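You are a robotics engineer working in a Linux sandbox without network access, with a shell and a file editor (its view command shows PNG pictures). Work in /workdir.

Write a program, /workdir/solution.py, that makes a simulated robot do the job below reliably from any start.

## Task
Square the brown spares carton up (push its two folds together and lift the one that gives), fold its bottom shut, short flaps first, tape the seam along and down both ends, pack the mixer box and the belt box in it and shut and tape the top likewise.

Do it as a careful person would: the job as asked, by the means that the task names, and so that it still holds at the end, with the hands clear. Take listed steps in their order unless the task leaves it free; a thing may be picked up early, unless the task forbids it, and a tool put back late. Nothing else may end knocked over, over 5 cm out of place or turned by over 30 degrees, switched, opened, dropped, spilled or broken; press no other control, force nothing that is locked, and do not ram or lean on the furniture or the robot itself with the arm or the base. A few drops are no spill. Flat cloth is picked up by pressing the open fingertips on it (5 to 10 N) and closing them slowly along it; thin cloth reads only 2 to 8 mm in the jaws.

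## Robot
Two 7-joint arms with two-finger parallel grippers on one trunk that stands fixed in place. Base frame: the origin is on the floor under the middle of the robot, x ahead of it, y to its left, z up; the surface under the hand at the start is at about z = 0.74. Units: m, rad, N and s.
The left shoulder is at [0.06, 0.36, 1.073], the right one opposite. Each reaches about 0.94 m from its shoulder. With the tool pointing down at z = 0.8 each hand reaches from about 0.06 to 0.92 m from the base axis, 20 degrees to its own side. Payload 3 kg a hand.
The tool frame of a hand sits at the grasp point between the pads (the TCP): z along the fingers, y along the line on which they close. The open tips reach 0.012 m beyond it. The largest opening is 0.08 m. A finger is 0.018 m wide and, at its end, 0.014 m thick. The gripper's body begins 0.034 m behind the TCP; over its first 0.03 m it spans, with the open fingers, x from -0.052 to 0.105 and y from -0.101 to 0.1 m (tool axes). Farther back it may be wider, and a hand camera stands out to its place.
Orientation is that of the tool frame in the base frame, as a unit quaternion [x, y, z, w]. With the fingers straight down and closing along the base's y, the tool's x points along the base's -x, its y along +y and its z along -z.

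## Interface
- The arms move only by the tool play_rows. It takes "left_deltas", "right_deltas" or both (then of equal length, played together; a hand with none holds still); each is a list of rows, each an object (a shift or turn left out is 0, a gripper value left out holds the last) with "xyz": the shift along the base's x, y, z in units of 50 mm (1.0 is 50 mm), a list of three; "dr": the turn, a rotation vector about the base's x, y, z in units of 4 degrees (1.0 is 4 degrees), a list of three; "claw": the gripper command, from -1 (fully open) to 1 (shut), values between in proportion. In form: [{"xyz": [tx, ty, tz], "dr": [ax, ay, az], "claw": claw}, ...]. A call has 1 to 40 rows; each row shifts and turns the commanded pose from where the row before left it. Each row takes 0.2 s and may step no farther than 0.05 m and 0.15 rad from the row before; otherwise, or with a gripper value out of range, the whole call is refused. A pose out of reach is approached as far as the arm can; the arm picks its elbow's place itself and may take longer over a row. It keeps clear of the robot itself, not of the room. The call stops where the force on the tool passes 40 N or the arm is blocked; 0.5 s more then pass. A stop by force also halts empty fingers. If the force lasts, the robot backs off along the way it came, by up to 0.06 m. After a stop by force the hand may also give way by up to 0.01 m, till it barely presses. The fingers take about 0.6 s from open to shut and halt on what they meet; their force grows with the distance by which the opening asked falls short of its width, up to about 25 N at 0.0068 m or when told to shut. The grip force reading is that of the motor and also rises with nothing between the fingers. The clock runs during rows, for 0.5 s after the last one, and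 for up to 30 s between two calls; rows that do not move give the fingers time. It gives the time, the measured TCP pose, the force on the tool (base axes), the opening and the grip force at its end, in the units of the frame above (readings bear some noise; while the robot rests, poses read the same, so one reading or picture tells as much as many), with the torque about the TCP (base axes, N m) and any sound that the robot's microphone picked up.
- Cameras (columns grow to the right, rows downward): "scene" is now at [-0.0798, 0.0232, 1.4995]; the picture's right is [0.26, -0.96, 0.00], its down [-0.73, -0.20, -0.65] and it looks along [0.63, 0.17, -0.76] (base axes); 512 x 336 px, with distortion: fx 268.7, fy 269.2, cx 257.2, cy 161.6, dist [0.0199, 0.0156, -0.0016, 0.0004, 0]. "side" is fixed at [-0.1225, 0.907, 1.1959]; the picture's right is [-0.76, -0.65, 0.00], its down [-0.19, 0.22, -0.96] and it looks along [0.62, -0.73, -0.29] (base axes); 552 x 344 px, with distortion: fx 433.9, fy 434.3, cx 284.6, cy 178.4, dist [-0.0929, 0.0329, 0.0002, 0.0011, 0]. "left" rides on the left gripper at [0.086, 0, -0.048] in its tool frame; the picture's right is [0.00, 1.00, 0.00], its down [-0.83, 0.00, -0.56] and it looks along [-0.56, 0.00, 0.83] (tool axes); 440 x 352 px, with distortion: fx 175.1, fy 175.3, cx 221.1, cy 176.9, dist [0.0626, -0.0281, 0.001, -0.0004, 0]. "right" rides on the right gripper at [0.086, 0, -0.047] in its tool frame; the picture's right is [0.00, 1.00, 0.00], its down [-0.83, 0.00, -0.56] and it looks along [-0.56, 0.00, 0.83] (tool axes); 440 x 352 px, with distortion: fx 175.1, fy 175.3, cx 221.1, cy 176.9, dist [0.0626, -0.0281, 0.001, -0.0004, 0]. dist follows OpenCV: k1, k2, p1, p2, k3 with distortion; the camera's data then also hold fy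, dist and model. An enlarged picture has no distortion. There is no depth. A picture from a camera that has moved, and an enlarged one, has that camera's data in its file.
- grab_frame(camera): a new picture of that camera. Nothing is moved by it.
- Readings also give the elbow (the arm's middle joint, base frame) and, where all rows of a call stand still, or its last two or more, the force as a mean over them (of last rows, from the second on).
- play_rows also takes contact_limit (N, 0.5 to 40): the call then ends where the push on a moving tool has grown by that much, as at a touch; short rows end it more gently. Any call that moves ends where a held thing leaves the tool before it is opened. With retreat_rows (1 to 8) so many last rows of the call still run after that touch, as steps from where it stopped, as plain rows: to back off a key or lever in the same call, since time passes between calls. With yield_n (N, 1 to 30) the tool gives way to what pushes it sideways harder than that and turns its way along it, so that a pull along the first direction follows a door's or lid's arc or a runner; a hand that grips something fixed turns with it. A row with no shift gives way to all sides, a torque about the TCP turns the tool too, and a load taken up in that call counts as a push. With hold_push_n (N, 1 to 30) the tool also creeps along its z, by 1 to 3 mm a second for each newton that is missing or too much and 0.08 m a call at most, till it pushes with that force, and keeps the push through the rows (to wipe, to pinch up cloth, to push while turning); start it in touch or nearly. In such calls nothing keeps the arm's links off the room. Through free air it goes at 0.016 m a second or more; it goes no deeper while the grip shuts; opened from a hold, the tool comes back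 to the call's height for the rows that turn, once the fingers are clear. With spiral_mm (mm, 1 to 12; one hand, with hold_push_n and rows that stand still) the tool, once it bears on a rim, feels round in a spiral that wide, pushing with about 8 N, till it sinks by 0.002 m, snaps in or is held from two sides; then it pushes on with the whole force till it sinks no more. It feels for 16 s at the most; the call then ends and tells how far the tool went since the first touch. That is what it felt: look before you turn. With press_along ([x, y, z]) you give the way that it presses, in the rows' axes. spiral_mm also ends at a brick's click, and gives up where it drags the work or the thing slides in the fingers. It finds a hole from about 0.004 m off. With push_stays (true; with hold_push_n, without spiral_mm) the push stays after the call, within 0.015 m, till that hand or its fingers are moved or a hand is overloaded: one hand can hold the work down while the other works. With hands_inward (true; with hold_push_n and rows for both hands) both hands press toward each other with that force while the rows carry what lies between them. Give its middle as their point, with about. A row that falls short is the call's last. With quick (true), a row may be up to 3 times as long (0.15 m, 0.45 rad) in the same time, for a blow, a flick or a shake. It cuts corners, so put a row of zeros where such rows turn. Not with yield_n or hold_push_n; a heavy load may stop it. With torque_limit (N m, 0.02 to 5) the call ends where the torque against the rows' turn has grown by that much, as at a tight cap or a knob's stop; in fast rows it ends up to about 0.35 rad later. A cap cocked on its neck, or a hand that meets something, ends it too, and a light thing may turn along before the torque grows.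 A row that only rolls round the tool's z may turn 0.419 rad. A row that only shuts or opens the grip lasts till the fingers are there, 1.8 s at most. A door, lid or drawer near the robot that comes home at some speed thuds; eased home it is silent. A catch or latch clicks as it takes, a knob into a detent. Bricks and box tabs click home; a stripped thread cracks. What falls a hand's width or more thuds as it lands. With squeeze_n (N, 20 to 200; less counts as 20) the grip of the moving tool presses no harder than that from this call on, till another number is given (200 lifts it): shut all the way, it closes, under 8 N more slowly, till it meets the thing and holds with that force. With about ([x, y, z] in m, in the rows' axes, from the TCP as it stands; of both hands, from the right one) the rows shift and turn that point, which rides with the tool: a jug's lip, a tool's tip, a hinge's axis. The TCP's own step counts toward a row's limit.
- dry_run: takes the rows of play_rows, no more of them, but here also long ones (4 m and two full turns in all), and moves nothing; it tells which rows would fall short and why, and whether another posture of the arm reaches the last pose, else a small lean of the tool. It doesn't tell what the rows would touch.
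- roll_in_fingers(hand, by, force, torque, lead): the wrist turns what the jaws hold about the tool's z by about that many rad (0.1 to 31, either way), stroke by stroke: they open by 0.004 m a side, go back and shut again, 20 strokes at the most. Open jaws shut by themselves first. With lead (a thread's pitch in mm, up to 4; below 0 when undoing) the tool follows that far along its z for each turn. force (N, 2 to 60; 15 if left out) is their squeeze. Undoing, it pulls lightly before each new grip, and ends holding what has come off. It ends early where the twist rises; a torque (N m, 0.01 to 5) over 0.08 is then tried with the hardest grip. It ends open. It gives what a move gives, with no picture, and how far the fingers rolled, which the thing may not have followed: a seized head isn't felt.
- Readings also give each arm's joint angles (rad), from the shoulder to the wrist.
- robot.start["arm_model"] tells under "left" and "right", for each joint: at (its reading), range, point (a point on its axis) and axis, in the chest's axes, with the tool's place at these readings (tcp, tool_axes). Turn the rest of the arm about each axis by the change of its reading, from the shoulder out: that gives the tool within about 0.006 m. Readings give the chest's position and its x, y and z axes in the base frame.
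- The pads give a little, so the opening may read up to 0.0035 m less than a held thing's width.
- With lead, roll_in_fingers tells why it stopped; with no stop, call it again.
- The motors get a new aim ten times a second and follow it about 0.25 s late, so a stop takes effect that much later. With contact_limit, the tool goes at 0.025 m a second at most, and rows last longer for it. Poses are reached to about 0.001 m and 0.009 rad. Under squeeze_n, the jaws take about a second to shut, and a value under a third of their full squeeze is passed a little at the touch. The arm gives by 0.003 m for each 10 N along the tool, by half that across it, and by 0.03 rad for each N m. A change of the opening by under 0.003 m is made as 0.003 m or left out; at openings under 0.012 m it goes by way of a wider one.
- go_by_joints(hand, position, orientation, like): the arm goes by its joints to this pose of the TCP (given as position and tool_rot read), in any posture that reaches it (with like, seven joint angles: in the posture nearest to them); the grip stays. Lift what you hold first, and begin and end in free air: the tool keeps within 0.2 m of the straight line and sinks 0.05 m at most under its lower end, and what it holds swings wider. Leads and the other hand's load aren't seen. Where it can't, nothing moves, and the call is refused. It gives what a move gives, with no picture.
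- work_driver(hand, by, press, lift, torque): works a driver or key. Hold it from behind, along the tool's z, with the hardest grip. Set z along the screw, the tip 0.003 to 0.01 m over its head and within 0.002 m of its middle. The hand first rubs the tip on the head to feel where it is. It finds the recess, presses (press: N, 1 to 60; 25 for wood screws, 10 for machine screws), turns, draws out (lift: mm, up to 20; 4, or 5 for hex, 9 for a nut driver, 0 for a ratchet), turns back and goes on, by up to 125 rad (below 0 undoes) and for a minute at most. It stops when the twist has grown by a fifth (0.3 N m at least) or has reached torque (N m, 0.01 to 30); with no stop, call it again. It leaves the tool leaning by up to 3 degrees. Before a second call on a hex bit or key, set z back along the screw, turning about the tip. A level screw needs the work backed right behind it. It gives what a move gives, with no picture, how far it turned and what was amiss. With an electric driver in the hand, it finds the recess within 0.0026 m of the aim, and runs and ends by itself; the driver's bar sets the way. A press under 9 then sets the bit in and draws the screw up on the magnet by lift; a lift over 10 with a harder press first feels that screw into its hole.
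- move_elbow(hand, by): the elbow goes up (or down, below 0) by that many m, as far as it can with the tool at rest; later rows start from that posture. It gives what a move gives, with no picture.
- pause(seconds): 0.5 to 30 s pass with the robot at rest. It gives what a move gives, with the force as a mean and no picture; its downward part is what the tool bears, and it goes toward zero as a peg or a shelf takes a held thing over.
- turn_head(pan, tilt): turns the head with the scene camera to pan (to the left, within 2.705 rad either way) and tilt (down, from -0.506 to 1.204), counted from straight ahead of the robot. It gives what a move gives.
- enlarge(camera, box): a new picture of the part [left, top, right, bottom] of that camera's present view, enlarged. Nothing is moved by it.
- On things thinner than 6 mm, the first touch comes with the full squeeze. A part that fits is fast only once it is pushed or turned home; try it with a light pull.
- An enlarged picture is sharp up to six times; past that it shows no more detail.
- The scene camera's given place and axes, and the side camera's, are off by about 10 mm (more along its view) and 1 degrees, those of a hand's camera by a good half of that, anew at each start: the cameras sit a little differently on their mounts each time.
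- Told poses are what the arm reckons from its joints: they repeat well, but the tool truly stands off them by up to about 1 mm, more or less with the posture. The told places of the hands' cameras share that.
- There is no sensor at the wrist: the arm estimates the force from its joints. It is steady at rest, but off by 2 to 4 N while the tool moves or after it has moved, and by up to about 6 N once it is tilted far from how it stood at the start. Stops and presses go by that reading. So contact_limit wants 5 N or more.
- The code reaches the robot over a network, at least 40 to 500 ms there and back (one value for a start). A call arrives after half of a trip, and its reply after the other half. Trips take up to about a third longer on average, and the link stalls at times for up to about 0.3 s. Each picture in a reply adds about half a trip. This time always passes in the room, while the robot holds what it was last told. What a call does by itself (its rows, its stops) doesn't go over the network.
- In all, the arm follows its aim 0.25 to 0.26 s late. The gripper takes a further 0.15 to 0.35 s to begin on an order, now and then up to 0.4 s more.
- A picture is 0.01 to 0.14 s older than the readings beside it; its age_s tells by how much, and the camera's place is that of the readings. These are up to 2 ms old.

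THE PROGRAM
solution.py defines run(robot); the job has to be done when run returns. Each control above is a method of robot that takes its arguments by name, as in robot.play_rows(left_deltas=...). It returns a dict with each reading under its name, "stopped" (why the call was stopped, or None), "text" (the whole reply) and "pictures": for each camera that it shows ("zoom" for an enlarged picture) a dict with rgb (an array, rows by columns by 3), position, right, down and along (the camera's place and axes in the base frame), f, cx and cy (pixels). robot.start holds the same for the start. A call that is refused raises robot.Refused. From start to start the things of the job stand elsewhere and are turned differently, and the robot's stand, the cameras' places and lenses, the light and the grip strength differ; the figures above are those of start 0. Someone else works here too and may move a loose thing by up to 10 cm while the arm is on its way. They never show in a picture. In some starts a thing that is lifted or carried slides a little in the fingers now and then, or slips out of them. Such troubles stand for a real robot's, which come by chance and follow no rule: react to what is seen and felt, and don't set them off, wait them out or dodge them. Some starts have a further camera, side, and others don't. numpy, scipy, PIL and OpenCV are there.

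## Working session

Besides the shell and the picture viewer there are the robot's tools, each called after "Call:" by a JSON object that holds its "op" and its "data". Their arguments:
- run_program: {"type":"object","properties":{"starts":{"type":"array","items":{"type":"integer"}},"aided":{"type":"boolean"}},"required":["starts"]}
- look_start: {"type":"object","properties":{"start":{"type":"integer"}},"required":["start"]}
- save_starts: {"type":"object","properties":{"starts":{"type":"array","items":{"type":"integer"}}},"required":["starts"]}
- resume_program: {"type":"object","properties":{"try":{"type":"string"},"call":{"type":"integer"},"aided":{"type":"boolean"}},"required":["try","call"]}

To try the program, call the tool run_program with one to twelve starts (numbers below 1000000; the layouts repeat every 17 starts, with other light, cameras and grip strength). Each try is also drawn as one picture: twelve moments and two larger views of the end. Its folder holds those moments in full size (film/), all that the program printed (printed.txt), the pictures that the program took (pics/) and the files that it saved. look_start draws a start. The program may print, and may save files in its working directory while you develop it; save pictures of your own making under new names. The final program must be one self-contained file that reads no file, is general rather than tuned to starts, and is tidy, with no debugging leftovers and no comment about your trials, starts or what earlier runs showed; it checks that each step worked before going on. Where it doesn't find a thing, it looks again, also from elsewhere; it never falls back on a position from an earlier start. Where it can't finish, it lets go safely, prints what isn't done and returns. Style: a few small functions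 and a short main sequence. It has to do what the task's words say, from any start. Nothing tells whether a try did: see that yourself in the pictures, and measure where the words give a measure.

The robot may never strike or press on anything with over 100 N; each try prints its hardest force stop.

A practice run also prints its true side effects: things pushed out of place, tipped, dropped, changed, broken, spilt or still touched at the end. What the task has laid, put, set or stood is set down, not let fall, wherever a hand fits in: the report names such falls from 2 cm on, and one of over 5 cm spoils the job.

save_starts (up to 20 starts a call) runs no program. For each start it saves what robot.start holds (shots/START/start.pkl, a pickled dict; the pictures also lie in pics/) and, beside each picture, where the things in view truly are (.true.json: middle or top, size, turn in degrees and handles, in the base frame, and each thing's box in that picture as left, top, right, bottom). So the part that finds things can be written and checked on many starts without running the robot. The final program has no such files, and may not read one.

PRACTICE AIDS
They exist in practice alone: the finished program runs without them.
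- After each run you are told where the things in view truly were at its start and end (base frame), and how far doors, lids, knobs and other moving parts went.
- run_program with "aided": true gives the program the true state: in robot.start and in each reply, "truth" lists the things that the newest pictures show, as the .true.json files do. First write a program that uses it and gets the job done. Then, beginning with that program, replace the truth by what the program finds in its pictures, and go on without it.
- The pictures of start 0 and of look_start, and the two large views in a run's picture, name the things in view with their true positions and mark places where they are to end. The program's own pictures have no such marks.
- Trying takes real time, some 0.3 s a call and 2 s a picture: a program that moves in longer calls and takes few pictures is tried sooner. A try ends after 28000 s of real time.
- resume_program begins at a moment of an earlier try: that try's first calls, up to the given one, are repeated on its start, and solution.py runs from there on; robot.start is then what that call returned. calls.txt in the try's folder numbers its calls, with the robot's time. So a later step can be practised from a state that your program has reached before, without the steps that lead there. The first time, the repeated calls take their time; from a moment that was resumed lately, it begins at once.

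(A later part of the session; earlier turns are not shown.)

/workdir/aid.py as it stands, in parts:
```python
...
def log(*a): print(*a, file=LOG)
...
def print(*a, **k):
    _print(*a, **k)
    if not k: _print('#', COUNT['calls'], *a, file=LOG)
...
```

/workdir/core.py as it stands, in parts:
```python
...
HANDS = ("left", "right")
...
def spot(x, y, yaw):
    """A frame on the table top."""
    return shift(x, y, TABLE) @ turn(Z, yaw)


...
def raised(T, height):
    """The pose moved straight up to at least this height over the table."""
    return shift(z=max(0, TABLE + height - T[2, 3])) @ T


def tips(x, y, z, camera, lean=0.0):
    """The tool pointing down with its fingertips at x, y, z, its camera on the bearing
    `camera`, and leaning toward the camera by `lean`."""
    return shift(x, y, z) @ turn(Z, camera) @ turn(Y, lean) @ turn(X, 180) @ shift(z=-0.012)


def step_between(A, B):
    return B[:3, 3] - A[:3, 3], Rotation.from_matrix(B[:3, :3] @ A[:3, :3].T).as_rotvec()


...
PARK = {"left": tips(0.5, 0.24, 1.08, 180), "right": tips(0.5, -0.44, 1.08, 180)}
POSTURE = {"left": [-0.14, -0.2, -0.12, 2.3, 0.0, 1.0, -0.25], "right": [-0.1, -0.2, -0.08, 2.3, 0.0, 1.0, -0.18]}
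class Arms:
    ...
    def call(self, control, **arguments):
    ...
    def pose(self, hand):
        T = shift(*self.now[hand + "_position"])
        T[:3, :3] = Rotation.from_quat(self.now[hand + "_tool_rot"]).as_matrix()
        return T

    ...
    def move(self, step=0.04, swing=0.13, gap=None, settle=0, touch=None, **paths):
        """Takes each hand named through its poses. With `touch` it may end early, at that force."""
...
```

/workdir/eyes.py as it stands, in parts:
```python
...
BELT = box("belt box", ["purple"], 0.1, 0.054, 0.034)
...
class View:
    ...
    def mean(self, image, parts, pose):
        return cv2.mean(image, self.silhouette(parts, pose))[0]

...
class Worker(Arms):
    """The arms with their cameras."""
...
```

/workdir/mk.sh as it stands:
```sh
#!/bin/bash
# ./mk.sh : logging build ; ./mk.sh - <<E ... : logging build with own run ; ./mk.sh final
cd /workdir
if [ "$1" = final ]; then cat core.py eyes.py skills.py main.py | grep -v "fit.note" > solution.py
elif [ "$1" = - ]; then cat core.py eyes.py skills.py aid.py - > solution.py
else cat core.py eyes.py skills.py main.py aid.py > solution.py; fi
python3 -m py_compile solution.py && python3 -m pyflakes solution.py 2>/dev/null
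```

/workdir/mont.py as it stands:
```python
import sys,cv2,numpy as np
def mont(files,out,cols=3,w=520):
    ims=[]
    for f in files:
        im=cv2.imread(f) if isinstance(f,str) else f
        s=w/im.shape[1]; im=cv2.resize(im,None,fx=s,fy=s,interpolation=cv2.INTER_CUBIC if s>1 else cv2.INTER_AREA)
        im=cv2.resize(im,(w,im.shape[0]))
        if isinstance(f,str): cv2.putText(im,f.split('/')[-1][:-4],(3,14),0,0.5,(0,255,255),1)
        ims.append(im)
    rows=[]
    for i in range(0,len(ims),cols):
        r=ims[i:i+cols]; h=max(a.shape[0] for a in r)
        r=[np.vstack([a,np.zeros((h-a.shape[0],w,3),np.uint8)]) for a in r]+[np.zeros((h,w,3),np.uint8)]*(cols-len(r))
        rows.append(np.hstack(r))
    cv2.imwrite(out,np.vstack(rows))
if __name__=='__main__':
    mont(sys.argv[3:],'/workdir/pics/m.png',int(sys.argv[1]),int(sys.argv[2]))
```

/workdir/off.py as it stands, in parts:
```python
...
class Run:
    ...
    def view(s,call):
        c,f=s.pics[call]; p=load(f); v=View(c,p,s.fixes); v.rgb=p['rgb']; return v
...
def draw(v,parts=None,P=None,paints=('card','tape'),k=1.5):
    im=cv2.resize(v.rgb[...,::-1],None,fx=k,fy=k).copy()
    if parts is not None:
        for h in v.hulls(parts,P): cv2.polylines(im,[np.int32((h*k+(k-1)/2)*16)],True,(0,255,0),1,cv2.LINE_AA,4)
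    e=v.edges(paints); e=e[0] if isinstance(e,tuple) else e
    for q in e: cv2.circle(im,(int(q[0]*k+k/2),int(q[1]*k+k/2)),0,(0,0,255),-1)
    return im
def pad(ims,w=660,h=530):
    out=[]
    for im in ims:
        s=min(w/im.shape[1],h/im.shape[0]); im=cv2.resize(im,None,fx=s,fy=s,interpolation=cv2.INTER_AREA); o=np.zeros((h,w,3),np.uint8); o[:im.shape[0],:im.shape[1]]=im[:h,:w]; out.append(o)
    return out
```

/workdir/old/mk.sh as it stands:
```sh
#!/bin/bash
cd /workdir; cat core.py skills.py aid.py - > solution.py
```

```bash
cd /workdir && grep -h "drag_flat" runs/071_start67/log.txt | cut -c1-260; cat lg.sh; ./lg.sh 071_start67 232 250 260; echo ......; ./lg.sh 071_start67 356 372 260
```

```text
61 drag_flat:560  t99 L[ 0.442 -0.075  0.812] F[1 1 2] g60.0 R[ 0.36  -0.3    0.812] F[0 1 0] g60.0  |  lw=2 [0.428, -0.118, 0.742] y-111 t0  
63 drag_flat:562  t100 L[ 0.443 -0.075  0.77 ] F[2 2 4] g60.0 R[ 0.361 -0.3    0.77 ] F[-2  1  2] g60.0  |  lw=2 [0.428, -0.118, 0.742] y-111 t0  
64 drag_flat:563  t102 L[ 0.444 -0.075  0.762] F[-2  6 15] g59.7 R[ 0.36  -0.3    0.764] F[-4 -1 26] g60.0  |  lw=2 [0.428, -0.118, 0.743] y-111 t1  
65 drag_flat:564  t103 L[ 0.449 -0.073  0.763] F[1 2 3] g59.7 R[ 0.37  -0.299  0.764] F[0 0 4] g60.0  |  lw=2 [0.436, -0.115, 0.743] y-110 t1 STOP in row 3 (right hand): the force on the tool passed its limit at 40 N (the readings are from 
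98 drag_flat:560  t138 L[ 0.447 -0.07   0.811] F[2 1 3] g59.7 R[ 0.37  -0.297  0.811] F[1 0 1] g60.0  |  lw=2 [0.433, -0.113, 0.742] y-109 t0  
100 drag_flat:562  t139 L[ 0.446 -0.071  0.769] F[-2  1  2] g59.7 R[ 0.37  -0.298  0.77 ] F[0 0 0] g60.0  |  lw=2 [0.433, -0.113, 0.742] y-109 t0  
101 drag_flat:563  t141 L[ 0.446 -0.07   0.762] F[-5  4 15] g59.7 R[ 0.371 -0.298  0.764] F[-5 -2 26] g59.7  |  lw=2 [0.433, -0.113, 0.743] y-109 t1  
102 drag_flat:564  t144 L[ 0.51  -0.034  0.763] F[0 0 2] g59.7 R[ 0.48  -0.271  0.765] F[-1  1  3] g60.0  |  lw=2 [0.503, -0.078, 0.743] y-98 t1 STOP in row 12 (right hand): the force on the tool passed its limit at 40 N (the readings are fro 
135 drag_flat:560  t177 L[ 0.508 -0.034  0.813] F[2 0 2] g59.7 R[ 0.476 -0.268  0.813] F[-2  2  0] g60.0  |  lw=2 [0.503, -0.078, 0.742] y-98 t0  
137 drag_flat:562  t178 L[ 0.508 -0.033  0.77 ] F[0 1 2] g59.7 R[ 0.476 -0.268  0.771] F[-1  1  2] g60.0  |  lw=2 [0.503, -0.078, 0.742] y-98 t0  
138 drag_flat:563  t180 L[ 0.508 -0.033  0.761] F[-2  5 13] g59.7 R[ 0.477 -0.268  0.765] F[-7 -2 20] g59.7  |  lw=2 [0.503, -0.078, 0.742] y-98 t0  
139 drag_flat:564  t183 L[ 0.549 -0.012  0.762] F[-2  1 11] g60.0 R[ 0.549 -0.249  0.765] F[-11  -5  21] g59.3  |  lw=2 [0.549, -0.057, 0.742] y-90 t0  
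140 drag_flat:565  t184 L[ 0.55  -0.01   0.852] F[1 0 1] g59.7 R[ 0.55  -0.248  0.853] F[ 1  0 -1] g60.0  |  lw=2 [0.549, -0.057, 0.742] y-90 t0  
#!/bin/bash
# ./lg.sh RUNDIR FROM TO : compact log between calls
awk -v a=$2 -v b=$3 '{ if ($1 ~ /^[0-9]+$/) c=$1; if (c>=a && c<=b) print }' $( [ -f runs/$1/log.txt ] && echo runs/$1/log.txt || ls runs/$1*/log.txt ) | grep -vE "   pic|park:|look_round|FIXES|draw_back" | sed -E 's/ +/ /g; s/\[ /[/g; s/([^0-9])0\.([0-9])/\1.\2/g' | cut -c1-${4:-200}
 fit carton slr OK [.55 -.108] 23.6 [2 88 88 66 59] (420, .85, .007, 52701, .4) err(.6 .5 .6)
 fit tape gun s OK [.328 -.557] 22.4 [] (280, 1.0, .0, 12407, .49) err(.1 -2.3 .4)
239 pick:521 t419 R[.382 -.533 .844] F[1 -1 0] g79.8 | Bb=52 fbf=53 lbf=90 lw=87 [.577, -.181, .866] y23 t90 
 fit tape gun r OK [.329 -.556] 22.4 [] (256, .93, .02, 12160, .66) err(1.4 -1.4 .4)
241 pick:523 t423 R[.383 -.532 .77 ] F[0 -2 2] g79.8 | Bb=52 fbf=53 lbf=90 lw=87 [.577, -.181, .866] y23 t90 
# 241 Trouble: the fingers met the tape gun
242 let_go:194 t424 L[.5 .24 1.092] F[-1 0 3] g74.9 | Bb=52 fbf=53 lbf=90 lw=87 [.577, -.181, .866] y23 t90 
243 let_go:195 t425 L[.5 .24 1.092] F[-1 0 3] g74.9 | Bb=52 fbf=53 lbf=90 lw=87 [.577, -.181, .866] y23 t90 
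244 let_go:196 t426 L[.5 .24 1.092] F[-1 1 3] g74.9 | Bb=52 fbf=53 lbf=90 lw=87 [.577, -.181, .866] y23 t90 
245 let_go:194 t427 R[.383 -.532 .77 ] F[0 -2 2] g74.9 | Bb=52 fbf=53 lbf=90 lw=87 [.577, -.181, .866] y23 t90 
246 let_go:195 t428 R[.383 -.532 .85 ] F[1 -1 0] g74.9 | Bb=52 fbf=53 lbf=90 lw=87 [.577, -.181, .866] y23 t90 
247 let_go:196 t430 R[.382 -.533 1.059] F[0 1 -1] g74.9 | Bb=52 fbf=53 lbf=90 lw=87 [.577, -.181, .866] y23 t90 
......
 fit carton slr OK [.502 -.11 ] -12.4 [-2 1 2 -58 -62] (437, .73, .003, 64524, .38) err(.5 .2 .6)
 fit carton slr NO [.495 -.112] -65.2 [-2 -6 -3 -1 -3] (84, .27, .068, 52677, .07) err(-5.5 -3.2 -52.2)
===== pack the mixer box after call 359 PLACES {'carton': [.5, -.11, -10.0]}
 fit mixer box s OK [.337 .238] 89.7 [] (362, 1.0, .01, 3887, .77) err(.6 3.4 -.3)
362 pick:521 t668 L[.336 .235 .841] F[2 4 2] g79.4 | Bb=90 Bt=-59 fbf=90 ftf=-60 lbf=89 lw=87 [.488, -.186, .792] y167 t90 
 fit mixer box l OK [.339 .236] 90.1 [] (135, 1.0, .003, -3833, .64) err(-.9 1.4 .1)
364 pick:523 t671 L[.339 .233 .791] F[-2 0 4] g79.4 | Bb=90 Bt=-59 fbf=90 ftf=-60 lbf=89 lw=87 [.488, -.186, .792] y167 t90 STOP in row 3 (left hand): the force on the tool changed by as much as was asked; the commanded p 
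# 364 Trouble: the fingers met the mixer box
365 let_go:194 t672 L[.339 .233 .791] F[0 0 1] g74.5 | Bb=90 Bt=-59 fbf=90 ftf=-60 lbf=89 lw=87 [.488, -.186, .792] y167 t90 
366 let_go:195 t674 L[.338 .217 .87 ] F[3 -1 -2] g74.5 | Bb=90 Bt=-59 fbf=90 ftf=-60 lbf=89 lw=87 [.488, -.186, .792] y167 t90 
367 let_go:196 t675 L[.338 .217 1.06 ] F[0 0 -1] g74.5 | Bt=-59 ftf=-60 lw=87 [.488, -.186, .792] y167 t90 
368 let_go:194 t676 R[.501 -.441 1.093] F[0 0 -1] g74.5 | Bt=-59 ftf=-60 lw=87 [.488, -.186, .792] y167 t90 
369 let_go:195 t677 R[.501 -.441 1.093] F[0 0 -1] g74.5 | Bt=-59 ftf=-60 lw=87 [.488, -.186, .792] y167 t90 
370 let_go:196 t678 R[.501 -.441 1.093] F[0 0 -1] g74.5 | Bt=-59 ftf=-60 lw=87 [.488, -.186, .792] y167 t90 
```

```bash
cd /workdir && ./lg.sh 071_start67 372 385 200; echo ....; ./lg.sh 071_start67 248 262 200; grep -E "^ *(239|240|241|362|363|364)\b" runs/071_start67/calls.txt | cut -c1-400
```

```text
 fit carton slr OK [.502 -.11 ] -12.2 [-2 1 2 -57 -61] (485, .76, .003, 67419, .41) err(-.0 .1 .8)
 fit carton slr OK [.502 -.11 ] -12.2 [-2 1 2 -57 -61] (485, .76, .003, 67419, .41) err(-.0 .1 .8)
 mark ('left', 'right') teal .0
 fit mixer box s OK [.399 .191] 93.1 [] (325, 1.0, .012, 3307, .78) err(1.1 2.4 .1)
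382 pick:521 t698 L[.399 .188 .841] F[0 1 1] g79.4 | Bb=90 Bt=-59 fbf=90 ftf=-60 lbf=89 lw=87 [.488, -.186, .792] y167 t90 
 fit mixer box l OK [.4 .189] 93.4 [] (152, 1.0, .002, -3358, .72) err(-.5 .9 .4)
384 pick:523 t701 L[.401 .187 .776] F[0 2 1] g79.4 | Bb=90 Bt=-59 fbf=90 ftf=-60 lbf=89 lw=87 [.488, -.186, .792] y167 t90 
385 grip:156 t703 L[.401 .187 .776] F[1 1 2] g49.0 | Bb=90 Bt=-59 fbf=90 ftf=-60 lbf=89 lw=87 [.488, -.186, .792] y167 t90 
....
 fit carton slr OK [.55 -.108] 23.3 [3 90 90 89 90] (360, .76, .007, 48886, .38) err(.3 .6 .3)
 fit carton slr OK [.55 -.108] 23.3 [3 88 88 55 48] (425, .87, .009, 49998, .4) err(.3 .6 .3)
 fit tape gun s OK [.328 -.557] 22.5 [] (244, 1.0, .0, 11696, .43) err(.6 -2.2 .5)
260 pick:521 t449 R[.379 -.536 .84 ] F[0 0 1] g79.8 | Bb=52 fbf=53 lbf=90 lw=87 [.577, -.181, .866] y23 t90 
 fit tape gun r OK [.329 -.556] 22.4 [] (238, .87, .021, 12310, .61) err(1.4 -1.5 .4)
262 pick:523 t453 R[.38 -.535 .767] F[0 1 0] g79.8 | Bb=52 fbf=53 lbf=90 lw=87 [.577, -.181, .866] y23 t90 
239 419.4 s play_rows
240 419.5 s enlarge
241 423.3 s play_rows
362 667.9 s play_rows
363 668.0 s enlarge
364 671.0 s play_rows
```

```bash
cd /workdir && awk '{ if ($1 ~ /^[0-9]+$/) c=$1; if (c>=205 && c<=241) print }' runs/071_start67/log.txt | grep -v "   pic" | sed -E 's/ +/ /g' | cut -c1-330 | grep -vE "^ fit"
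```

```text
205 fold_long_flaps:715 t338 L[0.513 0.021 1.07 ] F[0 0 1] g60.0 R[ 0.47 -0.237 1.071] F[1 1 1] g60.0 | lbf=90 lw=90 rbf=90 [0.479, -0.185, 0.866] y-10 t90 
207 fold_long_flaps:717 t339 L[0.513 0.021 0.98 ] F[2 0 4] g60.0 R[ 0.47 -0.238 0.981] F[1 1 1] g60.0 | lbf=90 lw=90 rbf=90 [0.479, -0.185, 0.866] y-10 t90 
208 fold_long_flaps:718 t343 L[ 0.498 -0.076 0.947] F[3 7 6] g59.7 R[ 0.488 -0.139 0.947] F[-1 -5 5] g60.0 | Bb=73 fbf=74 lbf=90 lw=89 rbf=90 [0.48, -0.184, 0.866] y-10 t90 
209 fold_long_flaps:719 t345 L[ 0.498 -0.08 0.933] F[3 3 7] g60.0 R[ 0.488 -0.135 0.935] F[-2 -4 6] g60.0 | Bb=89 fbf=89 lbf=90 lw=89 rbf=90 [0.48, -0.184, 0.866] y-10 t90 
210 fold_long_flaps:720 pause t366 | Bb=89 fbf=90 lbf=90 lw=89 rbf=90 [0.48, -0.184, 0.866] y-10 t90 
211 fold_long_flaps:721 t369 L[ 0.505 -0.029 1.076] F[-2 -1 2] g60.0 R[ 0.48 -0.187 1.077] F[2 0 0] g60.0 | Bb=53 fbf=53 lbf=90 lw=90 rbf=90 [0.479, -0.184, 0.866] y-10 t90 
212 park:181 t372 L[0.499 0.24 1.092] F[ 1 1 -1] g60.0 R[ 0.502 -0.438 1.093] F[1 2 0] g60.0 | Bb=53 fbf=53 lbf=90 lw=90 rbf=90 [0.479, -0.184, 0.866] y-10 t90 
213 park:184 go_by_joints t373 | Bb=53 fbf=53 lbf=90 lw=90 rbf=90 [0.479, -0.184, 0.866] y-10 t90 
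216 look_round:440 t378 L[0.593 0.051 1.102] F[0 0 2] g60.0 R[ 0.514 -0.28 1.104] F[1 1 1] g60.0 | Bb=53 fbf=53 lbf=90 lw=90 rbf=90 [0.479, -0.184, 0.866] y-10 t90 
219 park:181 t383 L[0.5 0.24 1.093] F[1 2 2] g60.0 R[ 0.502 -0.438 1.094] F[-2 1 -1] g60.0 | Bb=53 fbf=53 lbf=90 lw=90 rbf=90 [0.479, -0.184, 0.866] y-10 t90 
220 park:184 go_by_joints t384 | Bb=53 fbf=53 lbf=90 lw=90 rbf=90 [0.479, -0.184, 0.866] y-10 t90 
===== tape the bottom after call 220 PLACES {'carton': [0.5, -0.11, -10.0]}
221 shunt:670 t388 L[ 0.394 -0.012 1.032] F[-1 1 3] g80.2 R[ 0.591 -0.203 1.035] F[0 1 1] g79.8 | Bb=53 fbf=53 lbf=90 lw=90 rbf=90 [0.479, -0.184, 0.866] y-10 t90 
223 shunt:672 t390 L[ 0.395 -0.012 0.913] F[-2 1 4] g80.2 R[ 0.591 -0.203 0.915] F[2 1 0] g79.8 | Bb=53 fbf=53 lbf=90 lw=90 rbf=90 [0.479, -0.184, 0.866] y-10 t90 
224 shunt:673 t392 L[ 0.41 -0.034 0.912] F[-2 0 0] g80.2 R[ 0.575 -0.18 0.914] F[ 2 -1 0] g80.2 | Bb=53 fbf=53 lbf=90 lw=88 rbf=90 [0.478, -0.183, 0.867] y-9 t90 
225 shunt:674 t396 L[ 0.443 -0.09 0.912] F[-2 1 0] g80.2 R[ 0.659 -0.127 0.915] F[0 0 1] g80.2 | Bb=52 fbf=53 lbf=90 lw=87 rbf=90 [0.577, -0.181, 0.866] y23 t90 
226 shunt:675 t397 L[ 0.421 -0.081 0.912] F[2 1 2] g80.2 R[ 0.681 -0.136 0.915] F[-1 -1 1] g79.8 | Bb=52 fbf=53 lbf=90 lw=87 rbf=90 [0.577, -0.181, 0.866] y23 t90 
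227 shunt:676 t398 L[ 0.421 -0.081 1.013] F[2 0 1] g80.2 R[ 0.681 -0.137 1.014] F[1 1 0] g79.8 | Bb=52 fbf=53 lbf=90 lw=87 rbf=90 [0.577, -0.181, 0.866] y23 t90 
228 park:181 t404 L[0.5 0.24 1.093] F[2 1 2] g80.2 R[ 0.503 -0.437 1.095] F[1 0 0] g79.8 | Bb=52 fbf=53 lbf=90 lw=87 rbf=90 [0.577, -0.181, 0.866] y23 t90 
229 park:184 go_by_joints t406 | Bb=52 fbf=53 lbf=90 lw=87 rbf=90 [0.577, -0.181, 0.866] y23 t90 
232 look_round:440 t410 L[0.646 0.051 1.102] F[0 0 2] g80.2 R[ 0.567 -0.281 1.105] F[ 2 -1 0] g79.8 | Bb=52 fbf=53 lbf=90 lw=87 rbf=90 [0.577, -0.181, 0.866] y23 t90 
235 park:181 t415 L[0.5 0.24 1.092] F[2 2 2] g80.2 R[ 0.503 -0.438 1.095] F[0 0 2] g79.8 | Bb=52 fbf=53 lbf=90 lw=87 rbf=90 [0.577, -0.181, 0.866] y23 t90 
236 park:184 go_by_joints t416 | Bb=52 fbf=53 lbf=90 lw=87 rbf=90 [0.577, -0.181, 0.866] y23 t90 
239 pick:521 t419 R[ 0.382 -0.533 0.844] F[ 1 -1 0] g79.8 | Bb=52 fbf=53 lbf=90 lw=87 [0.577, -0.181, 0.866] y23 t90 
241 pick:523 t423 R[ 0.383 -0.532 0.77 ] F[ 0 -2 2] g79.8 | Bb=52 fbf=53 lbf=90 lw=87 [0.577, -0.181, 0.866] y23 t90 
# 241 Trouble: the fingers met the tape gun
```

```bash
cd /workdir && for d in runs/069_* runs/071_*; do echo "$d $(grep -c go_by_joints $d/log.txt) parks $(grep -c 'park:181' $d/log.txt)"; done; grep -h "park:181" runs/069_*/log.txt runs/071_*/log.txt | python3 -c "
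import sys,re,numpy as np
L=[];R=[]
for l in sys.stdin:
    m=re.search(r'L\[([^\]]*)\].*R\[([^\]]*)\]',l)
    if m: L.append([float(x) for x in m[1].split()]); R.append([float(x) for x in m[2].split()])
L=np.array(L)-[.5,.24,1.092];R=np.array(R)-[.5,-.44,1.092]
for A in (L,R):
    d=np.linalg.norm(A,axis=1)*1e3; print(len(d), np.percentile(d,[50,75,90,95,99,100]).round(1), (A.mean(0)*1e3).round(2))
"; awk '{ if ($1 ~ /^[0-9]+$/) c=$1; if (c>=140 && c<=205) print }' runs/071_start67/log.txt | grep -E "park|STOP|short" | sed -E 's/ +/ /g' | cut -c1-130
```

```text
runs/069_start51 44 parks 0
runs/069_start52 67 parks 0
runs/069_start53 42 parks 0
runs/069_start54 43 parks 0
runs/069_start55 38 parks 0
runs/069_start56 38 parks 0
runs/069_start57 32 parks 0
runs/069_start58 36 parks 0
runs/071_start59 39 parks 38
runs/071_start60 41 parks 39
runs/071_start61 38 parks 37
runs/071_start62 41 parks 39
runs/071_start63 40 parks 38
runs/071_start64 47 parks 46
runs/071_start65 43 parks 40
runs/071_start66 38 parks 37
runs/071_start67 53 parks 50
364 [1.  1.4 2.  2.8 8.1 9.1] [-0.12  0.02 -0.23]
364 [1.4 1.7 3.  3.3 3.9 5.2] [0.2  0.24 0.2 ]
141 park:181 t188 L[0.501 0.24 1.092] F[0 0 1] g59.7 R[ 0.5 -0.438 1.093] F[2 1 0] g60.0 | lw=2 [0.549, -0.057, 0.742] y-90 t0 
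142 park:184 go_by_joints t189 | lw=2 [0.549, -0.057, 0.742] y-90 t0 
151 park:181 t199 L[0.5 0.241 1.093] F[1 1 1] g59.7 R[ 0.501 -0.437 1.093] F[1 1 1] g60.0 | lw=2 [0.549, -0.057, 0.742] y-90 t0 
152 park:184 go_by_joints t200 | lw=2 [0.549, -0.057, 0.742] y-90 t0 
164 park:181 t252 L[0.5 0.24 1.092] F[1 3 1] g59.7 R[ 0.502 -0.437 1.093] F[-1 1 0] g60.0 | lw=92 [0.55, -0.055, 0.742] y-89 t0 
165 park:184 go_by_joints t254 | lw=92 [0.55, -0.055, 0.742] y-89 t0 
171 park:181 t263 L[0.5 0.24 1.092] F[1 0 1] g59.7 R[ 0.502 -0.438 1.093] F[-1 1 2] g60.0 | lw=92 [0.55, -0.055, 0.742] y-89 t0 
172 park:184 go_by_joints t264 | lw=92 [0.55, -0.055, 0.742] y-89 t0 
178 set_down:163 t280 L[ 0.512 -0.035 0.98 ] F[2 2 1] g3.0 | lw=87 [0.475, -0.184, 0.867] y-10 t90 STOP in row 1 (left hand): the 
181 park:181 t284 L[0.5 0.239 1.091] F[-1 1 2] g50.2 R[ 0.502 -0.439 1.093] F[ 0 -1 3] g60.0 | lw=87 [0.475, -0.184, 0.866] y-10 t
182 park:184 go_by_joints t288 | lw=87 [0.475, -0.184, 0.866] y-10 t90 
188 park:181 t298 L[0.5 0.24 1.093] F[-1 0 0] g50.2 R[ 0.501 -0.438 1.093] F[0 1 1] g60.0 | lw=87 [0.475, -0.184, 0.866] y-10 t90 
189 park:184 go_by_joints t299 | lw=87 [0.475, -0.184, 0.866] y-10 t90 
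===== fold the bottom's short flaps after call 189 PLACES {'carton': [0.5, -0.11, -10.0]}
190 fold_short_flaps:702 t303 L[ 0.311 -0.078 1.028] F[0 1 1] g80.2 R[ 0.674 -0.135 1.028] F[0 0 0] g79.8 | lw=87 [0.475, -0.184, 
192 fold_short_flaps:704 t308 L[ 0.379 -0.091 0.921] F[2 1 7] g80.2 R[ 0.607 -0.124 0.921] F[-2 2 5] g80.2 | lbf=84 lw=90 [0.479, 
193 fold_short_flaps:705 t310 L[ 0.361 -0.087 0.881] F[3 1 6] g80.2 R[ 0.624 -0.127 0.882] F[-3 1 5] g80.2 | lbf=151 lw=90 [0.479,
194 fold_short_flaps:706 pause t316 | lbf=152 lw=90 [0.479, -0.185, 0.866] y-10 t90 
195 fold_short_flaps:707 t319 L[ 0.356 -0.087 1.034] F[0 1 0] g80.2 R[ 0.629 -0.128 1.035] F[0 1 0] g79.8 | lbf=90 lw=90 [0.479, -
196 park:181 t323 L[0.5 0.239 1.093] F[2 0 3] g80.2 R[ 0.501 -0.437 1.094] F[0 0 1] g79.8 | lbf=90 lw=90 [0.479, -0.185, 0.866] y-
197 park:184 go_by_joints t323 | lbf=90 lw=90 [0.479, -0.185, 0.866] y-10 t90 
203 park:181 t333 L[0.5 0.241 1.092] F[1 0 0] g80.2 R[ 0.501 -0.437 1.093] F[ 0 -1 1] g79.8 | lbf=90 lw=90 rbf=90 [0.479, -0.185, 
204 park:184 go_by_joints t334 | lbf=90 lw=90 rbf=90 [0.479, -0.185, 0.866] y-10 t90 
```

```bash
cd /workdir && ./mk.sh - <<'E'
def run(robot):
    w = Worker(robot)
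    def show(tag):
        log(tag, *[(h, np.round(w.now[h + "_joint angles"], 2).tolist(), ((w.pose(h)[:3, 3] - w.aim[h][:3, 3]) * 1e3).round(1).tolist(), np.degrees(step_between(w.aim[h], w.pose(h))[1]).round(2).tolist()) for h in HANDS])
    show('start')
    for i in range(3):
        w.move(**{hand: [raised(w.aim[hand], 0.32), PARK[hand]] for hand in HANDS}); show('moved')
        w.call('pause', seconds=1); show('paused')
        for hand in HANDS:
            r = w.call("go_by_joints", hand=hand, position=list(PARK[hand][:3, 3]), orientation=[0, 1, 0, 0], like=POSTURE[hand]); show('gbj ' + hand)
            if i == 0: log(r['text'][:300])
        w.move(settle=3, **{hand: [PARK[hand]] for hand in HANDS}); show('still')
        w.move(settle=1, **{hand: [spot(0.5, -0.1, 0) @ T] for hand, T in zip(HANDS, (tips(0.08, 0.16, 0.35, 60, 12), tips(0, -0.17, 0.35, 270, 12)))}); show('look')
E
```

```text
(no output)
```

Call:
{"op": "run_program", "data": {"starts": [67]}}

```text
start 67: the program ran to its end; ended at 36 s after 18 calls; force stops 0; side effects: none; picture: runs/072_start67/film.png
truly, at the start (base frame, m): brown spares carton middle [0.428, -0.118, 0.742], turned -111.0 degrees; mixer box middle [0.328, 0.16, 0.759], turned -162.0 degrees; brown spares carton inside top [0.387, -0.102, 0.818], turned -111.0 degrees; belt box middle [0.546, 0.086, 0.757], turned -157.0 degrees; brown spares carton back top flap middle [0.458, -0.29, 0.751], turned to 0.0 degrees (shut 90.0, open 0.0); brown spares carton back wall middle [0.375, -0.258, 0.751], turned to 178.0 degrees (shut 90.0, open 0.0); brown spares carton front top flap middle [0.511, -0.149, 0.742], turned to 0.0 degrees (shut 90.0, open 0.0); red tape gun middle [0.408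, -0.504, 0.769], turned 22.0 degrees; brown spares carton left top flap middle [0.52, -0.115, 0.748], turned to 0.0 degrees (shut 90.0, open 0.0); invoice binder middle [0.84, 0.33, 0.865], turned -90.0 degrees; brown spares carton back bottom flap middle [0.292, -0.227, 0.751], turned to 0.0 degrees (shut 90.0, open 0.0); brown spares carton left wall middle [0.441, -0.085, 0.748], turned to 2.0 degrees (shut 90.0, open 0.0); brown spares carton front bottom flap middle [0.345, -0.086, 0.742], turned to 0.0 degrees (shut 90.0, open 0.0); brown spares carton left bottom flap middle [0.361, -0.055, 0.748], turned to 0.0 degrees (shut 90.0, open 0.0)
truly, at the end (base frame, m): brown spares carton middle [0.428, -0.118, 0.742], turned -111.0 degrees; mixer box middle [0.328, 0.16, 0.759], turned -162.0 degrees; brown spares carton inside top [0.387, -0.102, 0.818], turned -111.0 degrees; belt box middle [0.546, 0.086, 0.757], turned -157.0 degrees; brown spares carton back top flap middle [0.458, -0.29, 0.751], turned to 0.0 degrees (shut 90.0, open 0.0); brown spares carton back wall middle [0.375, -0.258, 0.751], turned to 178.0 degrees (shut 90.0, open 0.0); brown spares carton front top flap middle [0.511, -0.149, 0.742], turned to 0.0 degrees (shut 90.0, open 0.0); brown spares carton left top flap middle [0.52, -0.115, 0.748], turned to 0.0 degrees (shut 90.0, open 0.0); brown spares carton left wall middle [0.441, -0.085, 0.748], turned to 2.0 degrees (shut 90.0, open 0.0); red tape gun middle [0.408, -0.504, 0.769], turned 22.0 degrees; brown spares carton back bottom flap middle [0.292, -0.227, 0.751], turned to 0.0 degrees (shut 90.0, open 0.0); leaflet middle [0.844, -0.114, 0.873], turned -89.0 degrees; brown spares carton left bottom flap middle [0.361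, -0.055, 0.748], turned to 0.0 degrees (shut 90.0, open 0.0); brown spares carton front bottom flap middle [0.345, -0.086, 0.742], turned to 0.0 degrees (shut 90.0, open 0.0); invoice binder middle [0.84, 0.33, 0.865], turned -90.0 degrees
truly, parts that move: brown spares carton back top flap turns from 90 (shut) to 0 (open) degrees: 0 at the start, 0 to 0 on the way, 0 at the end; brown spares carton back wall turns from 90 (shut) to 0 (open) degrees: 178 at the start, 178 to 178 on the way, 178 at the end; brown spares carton front top flap turns from 90 (shut) to 0 (open) degrees: 0 at the start, 0 to 0 on the way, 0 at the end; brown spares carton left top flap turns from 90 (shut) to 0 (open) degrees: 0 at the start, 0 to 0 on the way, 0 at the end; brown spares carton back bottom flap turns from 90 (shut) to 0 (open) degrees: 0 at the start, 0 to 0 on the way, 0 at the end; brown spares carton left wall turns from 90 (shut) to 0 (open) degrees: 2 at the start, 2 to 2 on the way, 2 at the end; brown spares carton front bottom flap turns from 90 (shut) to 0 (open) degrees: 0 at the start, 0 to 0 on the way, 0 at the end; brown spares carton left bottom flap turns from 90 (shut) to 0 (open) degrees: 0 at the start, 0 to 0 on the way, 0 at the end
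```

```bash
cd /workdir && d=$(ls -d runs/* | tail -1); echo $d; grep -vE '^[0-9]' $d/log.txt | cut -c1-330
```

```text
runs/072_start67
start ('left', [0.26, -0.0, 0.09, 2.18, 0.0, 0.96, 0.35], [0.0, 0.0, 0.0], [0.0, 0.0, 0.0]) ('right', [0.07, -0.32, 0.08, 2.46, 0.03, 1.0, 0.13], [0.0, 0.0, 0.0], [0.0, 0.0, 0.0])
moved ('left', [0.22, -0.29, 0.04, 2.33, 0.02, 1.1, 0.26], [0.3, 0.5, -0.3], [-0.23, -0.0, 0.34]) ('right', [-0.06, -0.32, -0.12, 2.36, -0.04, 1.1, -0.15], [-0.1, -0.8, -0.5], [0.11, -0.0, 0.11])
paused ('left', [0.22, -0.29, 0.04, 2.33, 0.02, 1.1, 0.26], [0.3, -0.1, -0.4], [-0.23, 0.11, 0.34]) ('right', [-0.06, -0.32, -0.12, 2.36, -0.04, 1.1, -0.15], [-0.3, -0.3, -0.4], [-0.11, -0.11, 0.11])
gbj left ('left', [-0.05, -0.3, 0.29, 2.33, 0.1, 1.1, 0.19], [0.0, 0.3, -0.2], [-0.23, 0.11, 0.23]) ('right', [-0.06, -0.32, -0.12, 2.36, -0.04, 1.1, -0.15], [-0.3, -0.3, -0.3], [-0.11, -0.11, 0.11])
time_s: 4.3
left_position: [0.5, 0.2403, 1.0918]
left_tool_rot: [-0.002, 1.0, -0.002, -0.001]
left_force: [0.4, 2.5, 0.9]
left_wrist_torque: [-0.22, -0.05, -0.13]
left_finger_gap: 0.0802
left_finger_force: 0.2
left_joint angles: [-0.047, -0.304, 0.291, 2.33, 0.101, 1.105, 0.19]
left_elbow: [0.042, 0
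gbj right ('left', [-0.05, -0.3, 0.29, 2.33, 0.1, 1.1, 0.19], [0.0, -0.1, 0.0], [-0.23, 0.11, 0.23]) ('right', [-0.15, -0.32, -0.03, 2.36, -0.01, 1.1, -0.17], [-0.2, -0.6, -0.6], [-0.0, -0.0, 0.11])
time_s: 5.2
left_position: [0.5, 0.2399, 1.092]
left_tool_rot: [-0.002, 1.0, -0.002, -0.001]
left_force: [1.4, 2.7, 1.1]
left_wrist_torque: [-0.28, 0.11, -0.02]
left_finger_gap: 0.0802
left_finger_force: 0.1
left_joint angles: [-0.047, -0.304, 0.29, 2.33, 0.099, 1.105, 0.19]
left_elbow: [0.042, 0.33
still ('left', [-0.05, -0.3, 0.29, 2.33, 0.1, 1.1, 0.19], [0.0, 0.1, -0.1], [-0.23, 0.11, 0.23]) ('right', [-0.15, -0.32, -0.03, 2.36, -0.01, 1.1, -0.17], [-0.3, -0.4, -0.4], [-0.11, -0.11, 0.11])
look ('left', [0.18, 0.15, 0.3, 1.8, 0.18, 1.21, -1.69], [0.3, -0.4, 0.4], [0.03, 0.2, -0.19]) ('right', [0.25, -0.34, -0.12, 2.37, 0.19, 1.09, -1.52], [-0.1, 0.7, 0.3], [0.1, -0.08, -0.01])
moved ('left', [-0.02, -0.3, 0.26, 2.33, 0.08, 1.1, 0.2], [0.4, 0.2, 0.0], [0.11, -0.11, 0.34]) ('right', [-0.14, -0.32, -0.04, 2.36, -0.01, 1.1, -0.17], [0.4, -0.5, -0.3], [0.11, 0.11, -0.11])
paused ('left', [-0.02, -0.3, 0.26, 2.33, 0.08, 1.1, 0.2], [0.3, 0.2, 0.1], [0.23, -0.0, 0.0]) ('right', [-0.14, -0.32, -0.04, 2.36, -0.01, 1.1, -0.17], [0.3, -0.2, 0.0], [-0.0, 0.11, 0.0])
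gbj left ('left', [-0.02, -0.3, 0.26, 2.33, 0.08, 1.1, 0.2], [0.3, 0.2, 0.1], [0.23, -0.0, 0.0]) ('right', [-0.14, -0.32, -0.04, 2.36, -0.01, 1.1, -0.17], [0.3, -0.2, 0.0], [-0.0, 0.11, 0.0])
gbj right ('left', [-0.02, -0.3, 0.26, 2.33, 0.08, 1.1, 0.2], [0.3, 0.2, 0.1], [0.23, -0.0, 0.0]) ('right', [-0.14, -0.32, -0.04, 2.36, -0.01, 1.1, -0.17], [0.3, -0.2, 0.0], [-0.0, 0.11, 0.0])
still ('left', [-0.02, -0.3, 0.26, 2.33, 0.08, 1.1, 0.2], [0.3, 0.2, 0.1], [0.23, -0.0, 0.0]) ('right', [-0.14, -0.32, -0.04, 2.36, -0.01, 1.1, -0.17], [0.3, -0.2, 0.0], [-0.0, 0.11, 0.0])
look ('left', [0.2, 0.15, 0.27, 1.8, 0.18, 1.21, -1.68], [0.5, -1.0, 0.1], [0.16, 0.03, 0.08]) ('right', [0.26, -0.34, -0.13, 2.36, 0.19, 1.1, -1.51], [0.1, 0.9, 0.8], [0.09, 0.09, -0.07])
moved ('left', [-0.03, -0.3, 0.28, 2.33, 0.09, 1.1, 0.2], [0.2, 0.3, 0.2], [-0.0, -0.34, 0.23]) ('right', [-0.13, -0.32, -0.04, 2.36, -0.02, 1.1, -0.16], [0.0, 0.4, -0.4], [-0.0, 0.11, -0.23])
paused ('left', [-0.03, -0.3, 0.28, 2.33, 0.09, 1.1, 0.19], [0.2, -0.1, 0.2], [-0.0, -0.34, 0.0]) ('right', [-0.13, -0.32, -0.04, 2.36, -0.02, 1.1, -0.17], [0.1, 0.4, -0.3], [-0.11, 0.0, 0.0])
gbj left ('left', [-0.03, -0.3, 0.28, 2.33, 0.09, 1.1, 0.19], [0.2, -0.1, 0.3], [-0.0, -0.34, 0.0]) ('right', [-0.13, -0.32, -0.04, 2.36, -0.02, 1.1, -0.17], [0.1, 0.4, -0.3], [-0.11, 0.0, 0.0])
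gbj right ('left', [-0.03, -0.3, 0.28, 2.33, 0.09, 1.1, 0.19], [0.2, -0.1, 0.3], [-0.0, -0.34, 0.0]) ('right', [-0.13, -0.32, -0.04, 2.36, -0.02, 1.1, -0.17], [0.1, 0.4, -0.3], [-0.11, 0.0, 0.0])
still ('left', [-0.03, -0.3, 0.28, 2.33, 0.09, 1.1, 0.19], [0.2, -0.1, 0.3], [-0.0, -0.34, 0.0]) ('right', [-0.13, -0.32, -0.04, 2.36, -0.02, 1.1, -0.17], [0.1, 0.4, -0.3], [-0.11, 0.0, 0.0])
look ('left', [0.19, 0.15, 0.29, 1.81, 0.18, 1.2, -1.69], [-0.1, -0.9, 0.1], [-0.31, -0.12, -0.14]) ('right', [0.27, -0.34, -0.13, 2.36, 0.18, 1.09, -1.5], [0.4, 0.9, 0.7], [-0.15, 0.03, -0.24])
```

```bash
cd /workdir && cat off.py; grep -n "fit belt box l" runs/071_start62/log.txt runs/071_start64/log.txt runs/071_start67/log.txt -B1 | cut -c1-170 | head -40
```

```text
"""offline helpers: views of a run by call number"""
import json,re,glob,sys,ast
exec(open('core.py').read()+open('eyes.py').read()+open('skills.py').read())
from vis import load
from mont import mont
np.set_printoptions(precision=3,suppress=True,linewidth=200)
class Run:
    def __init__(s,d,fixes=None):
        s.d=sorted(glob.glob('runs/%s*'%d))[0]; s.log=open(s.d+'/log.txt').read()
        f=re.findall(r'FIXES (\{.*\})',s.log); s.fixes={k:np.array(v) for k,v in (fixes or ast.literal_eval(f[-1])).items()}
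        calls=[(int(a),b) for a,b in re.findall(r'^(\d+) +pic (\w+)',s.log,re.M)][1:]
        s.pics=dict(zip([c for c,_ in calls],zip([b for _,b in calls],sorted(glob.glob(s.d+'/pics/*_zoom.png')))))
    def view(s,call):
        c,f=s.pics[call]; p=load(f); v=View(c,p,s.fixes); v.rgb=p['rgb']; return v
def show(th,V,g):
    r=fit(th,V,g); P,a=fit.last; print(th.name,th.usual,'OK' if r else 'NO',P[:2,3],round(yaw_of(P),1),a.round(),fit.note); return r
def draw(v,parts=None,P=None,paints=('card','tape'),k=1.5):
    im=cv2.resize(v.rgb[...,::-1],None,fx=k,fy=k).copy()
    if parts is not None:
        for h in v.hulls(parts,P): cv2.polylines(im,[np.int32((h*k+(k-1)/2)*16)],True,(0,255,0),1,cv2.LINE_AA,4)
    e=v.edges(paints); e=e[0] if isinstance(e,tuple) else e
    for q in e: cv2.circle(im,(int(q[0]*k+k/2),int(q[1]*k+k/2)),0,(0,0,255),-1)
    return im
def pad(ims,w=660,h=530):
    out=[]
    for im in ims:
        s=min(w/im.shape[1],h/im.shape[0]); im=cv2.resize(im,None,fx=s,fy=s,interpolation=cv2.INTER_AREA); o=np.zeros((h,w,3),np.uint8); o[:im.shape[0],:im.shape[1]]=im[:h,:w]; out.append(o)
    return out
runs/071_start62/log.txt-40-30    pic left
runs/071_start62/log.txt:41:      fit belt box l OK [0.533 0.067] 43.9 [] (116, 1.0, 0.07, -1867, 0.6) err(-2.0 1.0 -0.1)
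--
runs/071_start62/log.txt-334-266    pic left
runs/071_start62/log.txt:335:      fit belt box l NO [0.638 0.241] 89.6 [] (132, 1.0, 0.093, -2246, 0.72) err(-1.8 1.8 -0.4)
--
runs/071_start62/log.txt-359-285    pic left
runs/071_start62/log.txt:360:      fit belt box l NO [0.638 0.241] 89.7 [] (130, 1.0, 0.1, -2336, 0.71) err(-1.7 2.1 -0.3)
--
runs/071_start62/log.txt-383-304    pic left
runs/071_start62/log.txt:384:      fit belt box l NO [0.638 0.241] 89.6 [] (129, 1.0, 0.086, -2188, 0.71) err(-1.8 2.0 -0.4)
--
runs/071_start62/log.txt-407-323    pic left
runs/071_start62/log.txt:408:      fit belt box l NO [0.638 0.241] 89.7 [] (128, 1.0, 0.083, -2170, 0.7) err(-1.8 1.9 -0.3)
--
runs/071_start62/log.txt-431-342    pic left
runs/071_start62/log.txt:432:      fit belt box l NO [0.638 0.241] 90.1 [] (129, 1.0, 0.089, -2196, 0.71) err(-1.8 1.8 0.1)
--
runs/071_start62/log.txt-455-361    pic left
runs/071_start62/log.txt:456:      fit belt box l NO [0.638 0.241] 89.7 [] (126, 1.0, 0.098, -2311, 0.69) err(-1.9 1.8 -0.3)
--
runs/071_start64/log.txt-435-347    pic left
runs/071_start64/log.txt:436:      fit belt box l OK [0.542 0.2  ] 90.1 [] (130, 1.0, 0.06, -1904, 0.73) err(-0.9 2.9 0.1)
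--
runs/071_start67/log.txt-51-40    pic left
runs/071_start67/log.txt:52:      fit belt box l NO [0.545 0.088] 23.8 [] (112, 1.0, 0.085, -1902, 0.58) err(0.5 -2.0 0.8)
--
runs/071_start67/log.txt-67-53    pic left
runs/071_start67/log.txt:68:      fit belt box l OK [0.545 0.088] 24.0 [] (115, 1.0, 0.066, -1728, 0.59) err(0.3 -1.8 1.0)
--
runs/071_start67/log.txt-509-403    pic left
runs/071_start67/log.txt:510:      fit belt box l OK [0.539 0.239] 90.1 [] (122, 1.0, 0.048, -1803, 0.68) err(1.0 -1.6 0.1)
```

```bash
cd /workdir && cat > t.py <<'E'
from off import *
R=Run('071_start62'); v=R.view(266)
cols=np.uint8([[255,255,255],[128,128,128],[60,120,170],[0,160,255],[0,0,255],[160,160,0],[200,0,160],[0,200,0],[0,255,255]])
P=spot(.638,.241,89.6)
a=draw(v,BELT.parts,P,('purple',),1.5); b=cv2.resize(cols[v.paint],None,fx=1.5,fy=1.5,interpolation=0)
cv2.imwrite('/tmp/a.png',np.hstack(pad([a,b])))
E
python3 t.py; grep -n "^# " -B3 runs/071_start64/log.txt | grep -E "fit|#" | cut -c1-170 | head -30
```

```text
52-      fit belt box r NO [ 0.796 -0.123] -169.2 [] (127, 1.0, 0.097, -477, 0.64) err(-1.0 2.4 -0.2)
53:# 40 Trouble: the belt box is not where it was
69-      fit belt box r NO [ 0.796 -0.122] -168.5 [] (119, 1.0, 0.087, -325, 0.6) err(-1.0 0.8 0.5)
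70:# 54 Trouble: the belt box is not where it was
86-      fit belt box r NO [ 0.796 -0.122] -169.0 [] (122, 1.0, 0.087, -351, 0.62) err(-0.7 1.0 -0.0)
87:# 68 Trouble: the belt box is not where it was
96:# 76 Trouble: the belt box is not where it was
526:# 418 Trouble: stopped in row 9 (right hand): the held thing left the tool; the commanded pose is now the measured one
606-      fit tape gun s OK [ 0.608 -0.584] 8.3 [] (249, 1.0, 0.0, 15347, 0.53) err(2.0 -2.8 0.3)
607:# 485 The carton is packed, shut and taped.
```

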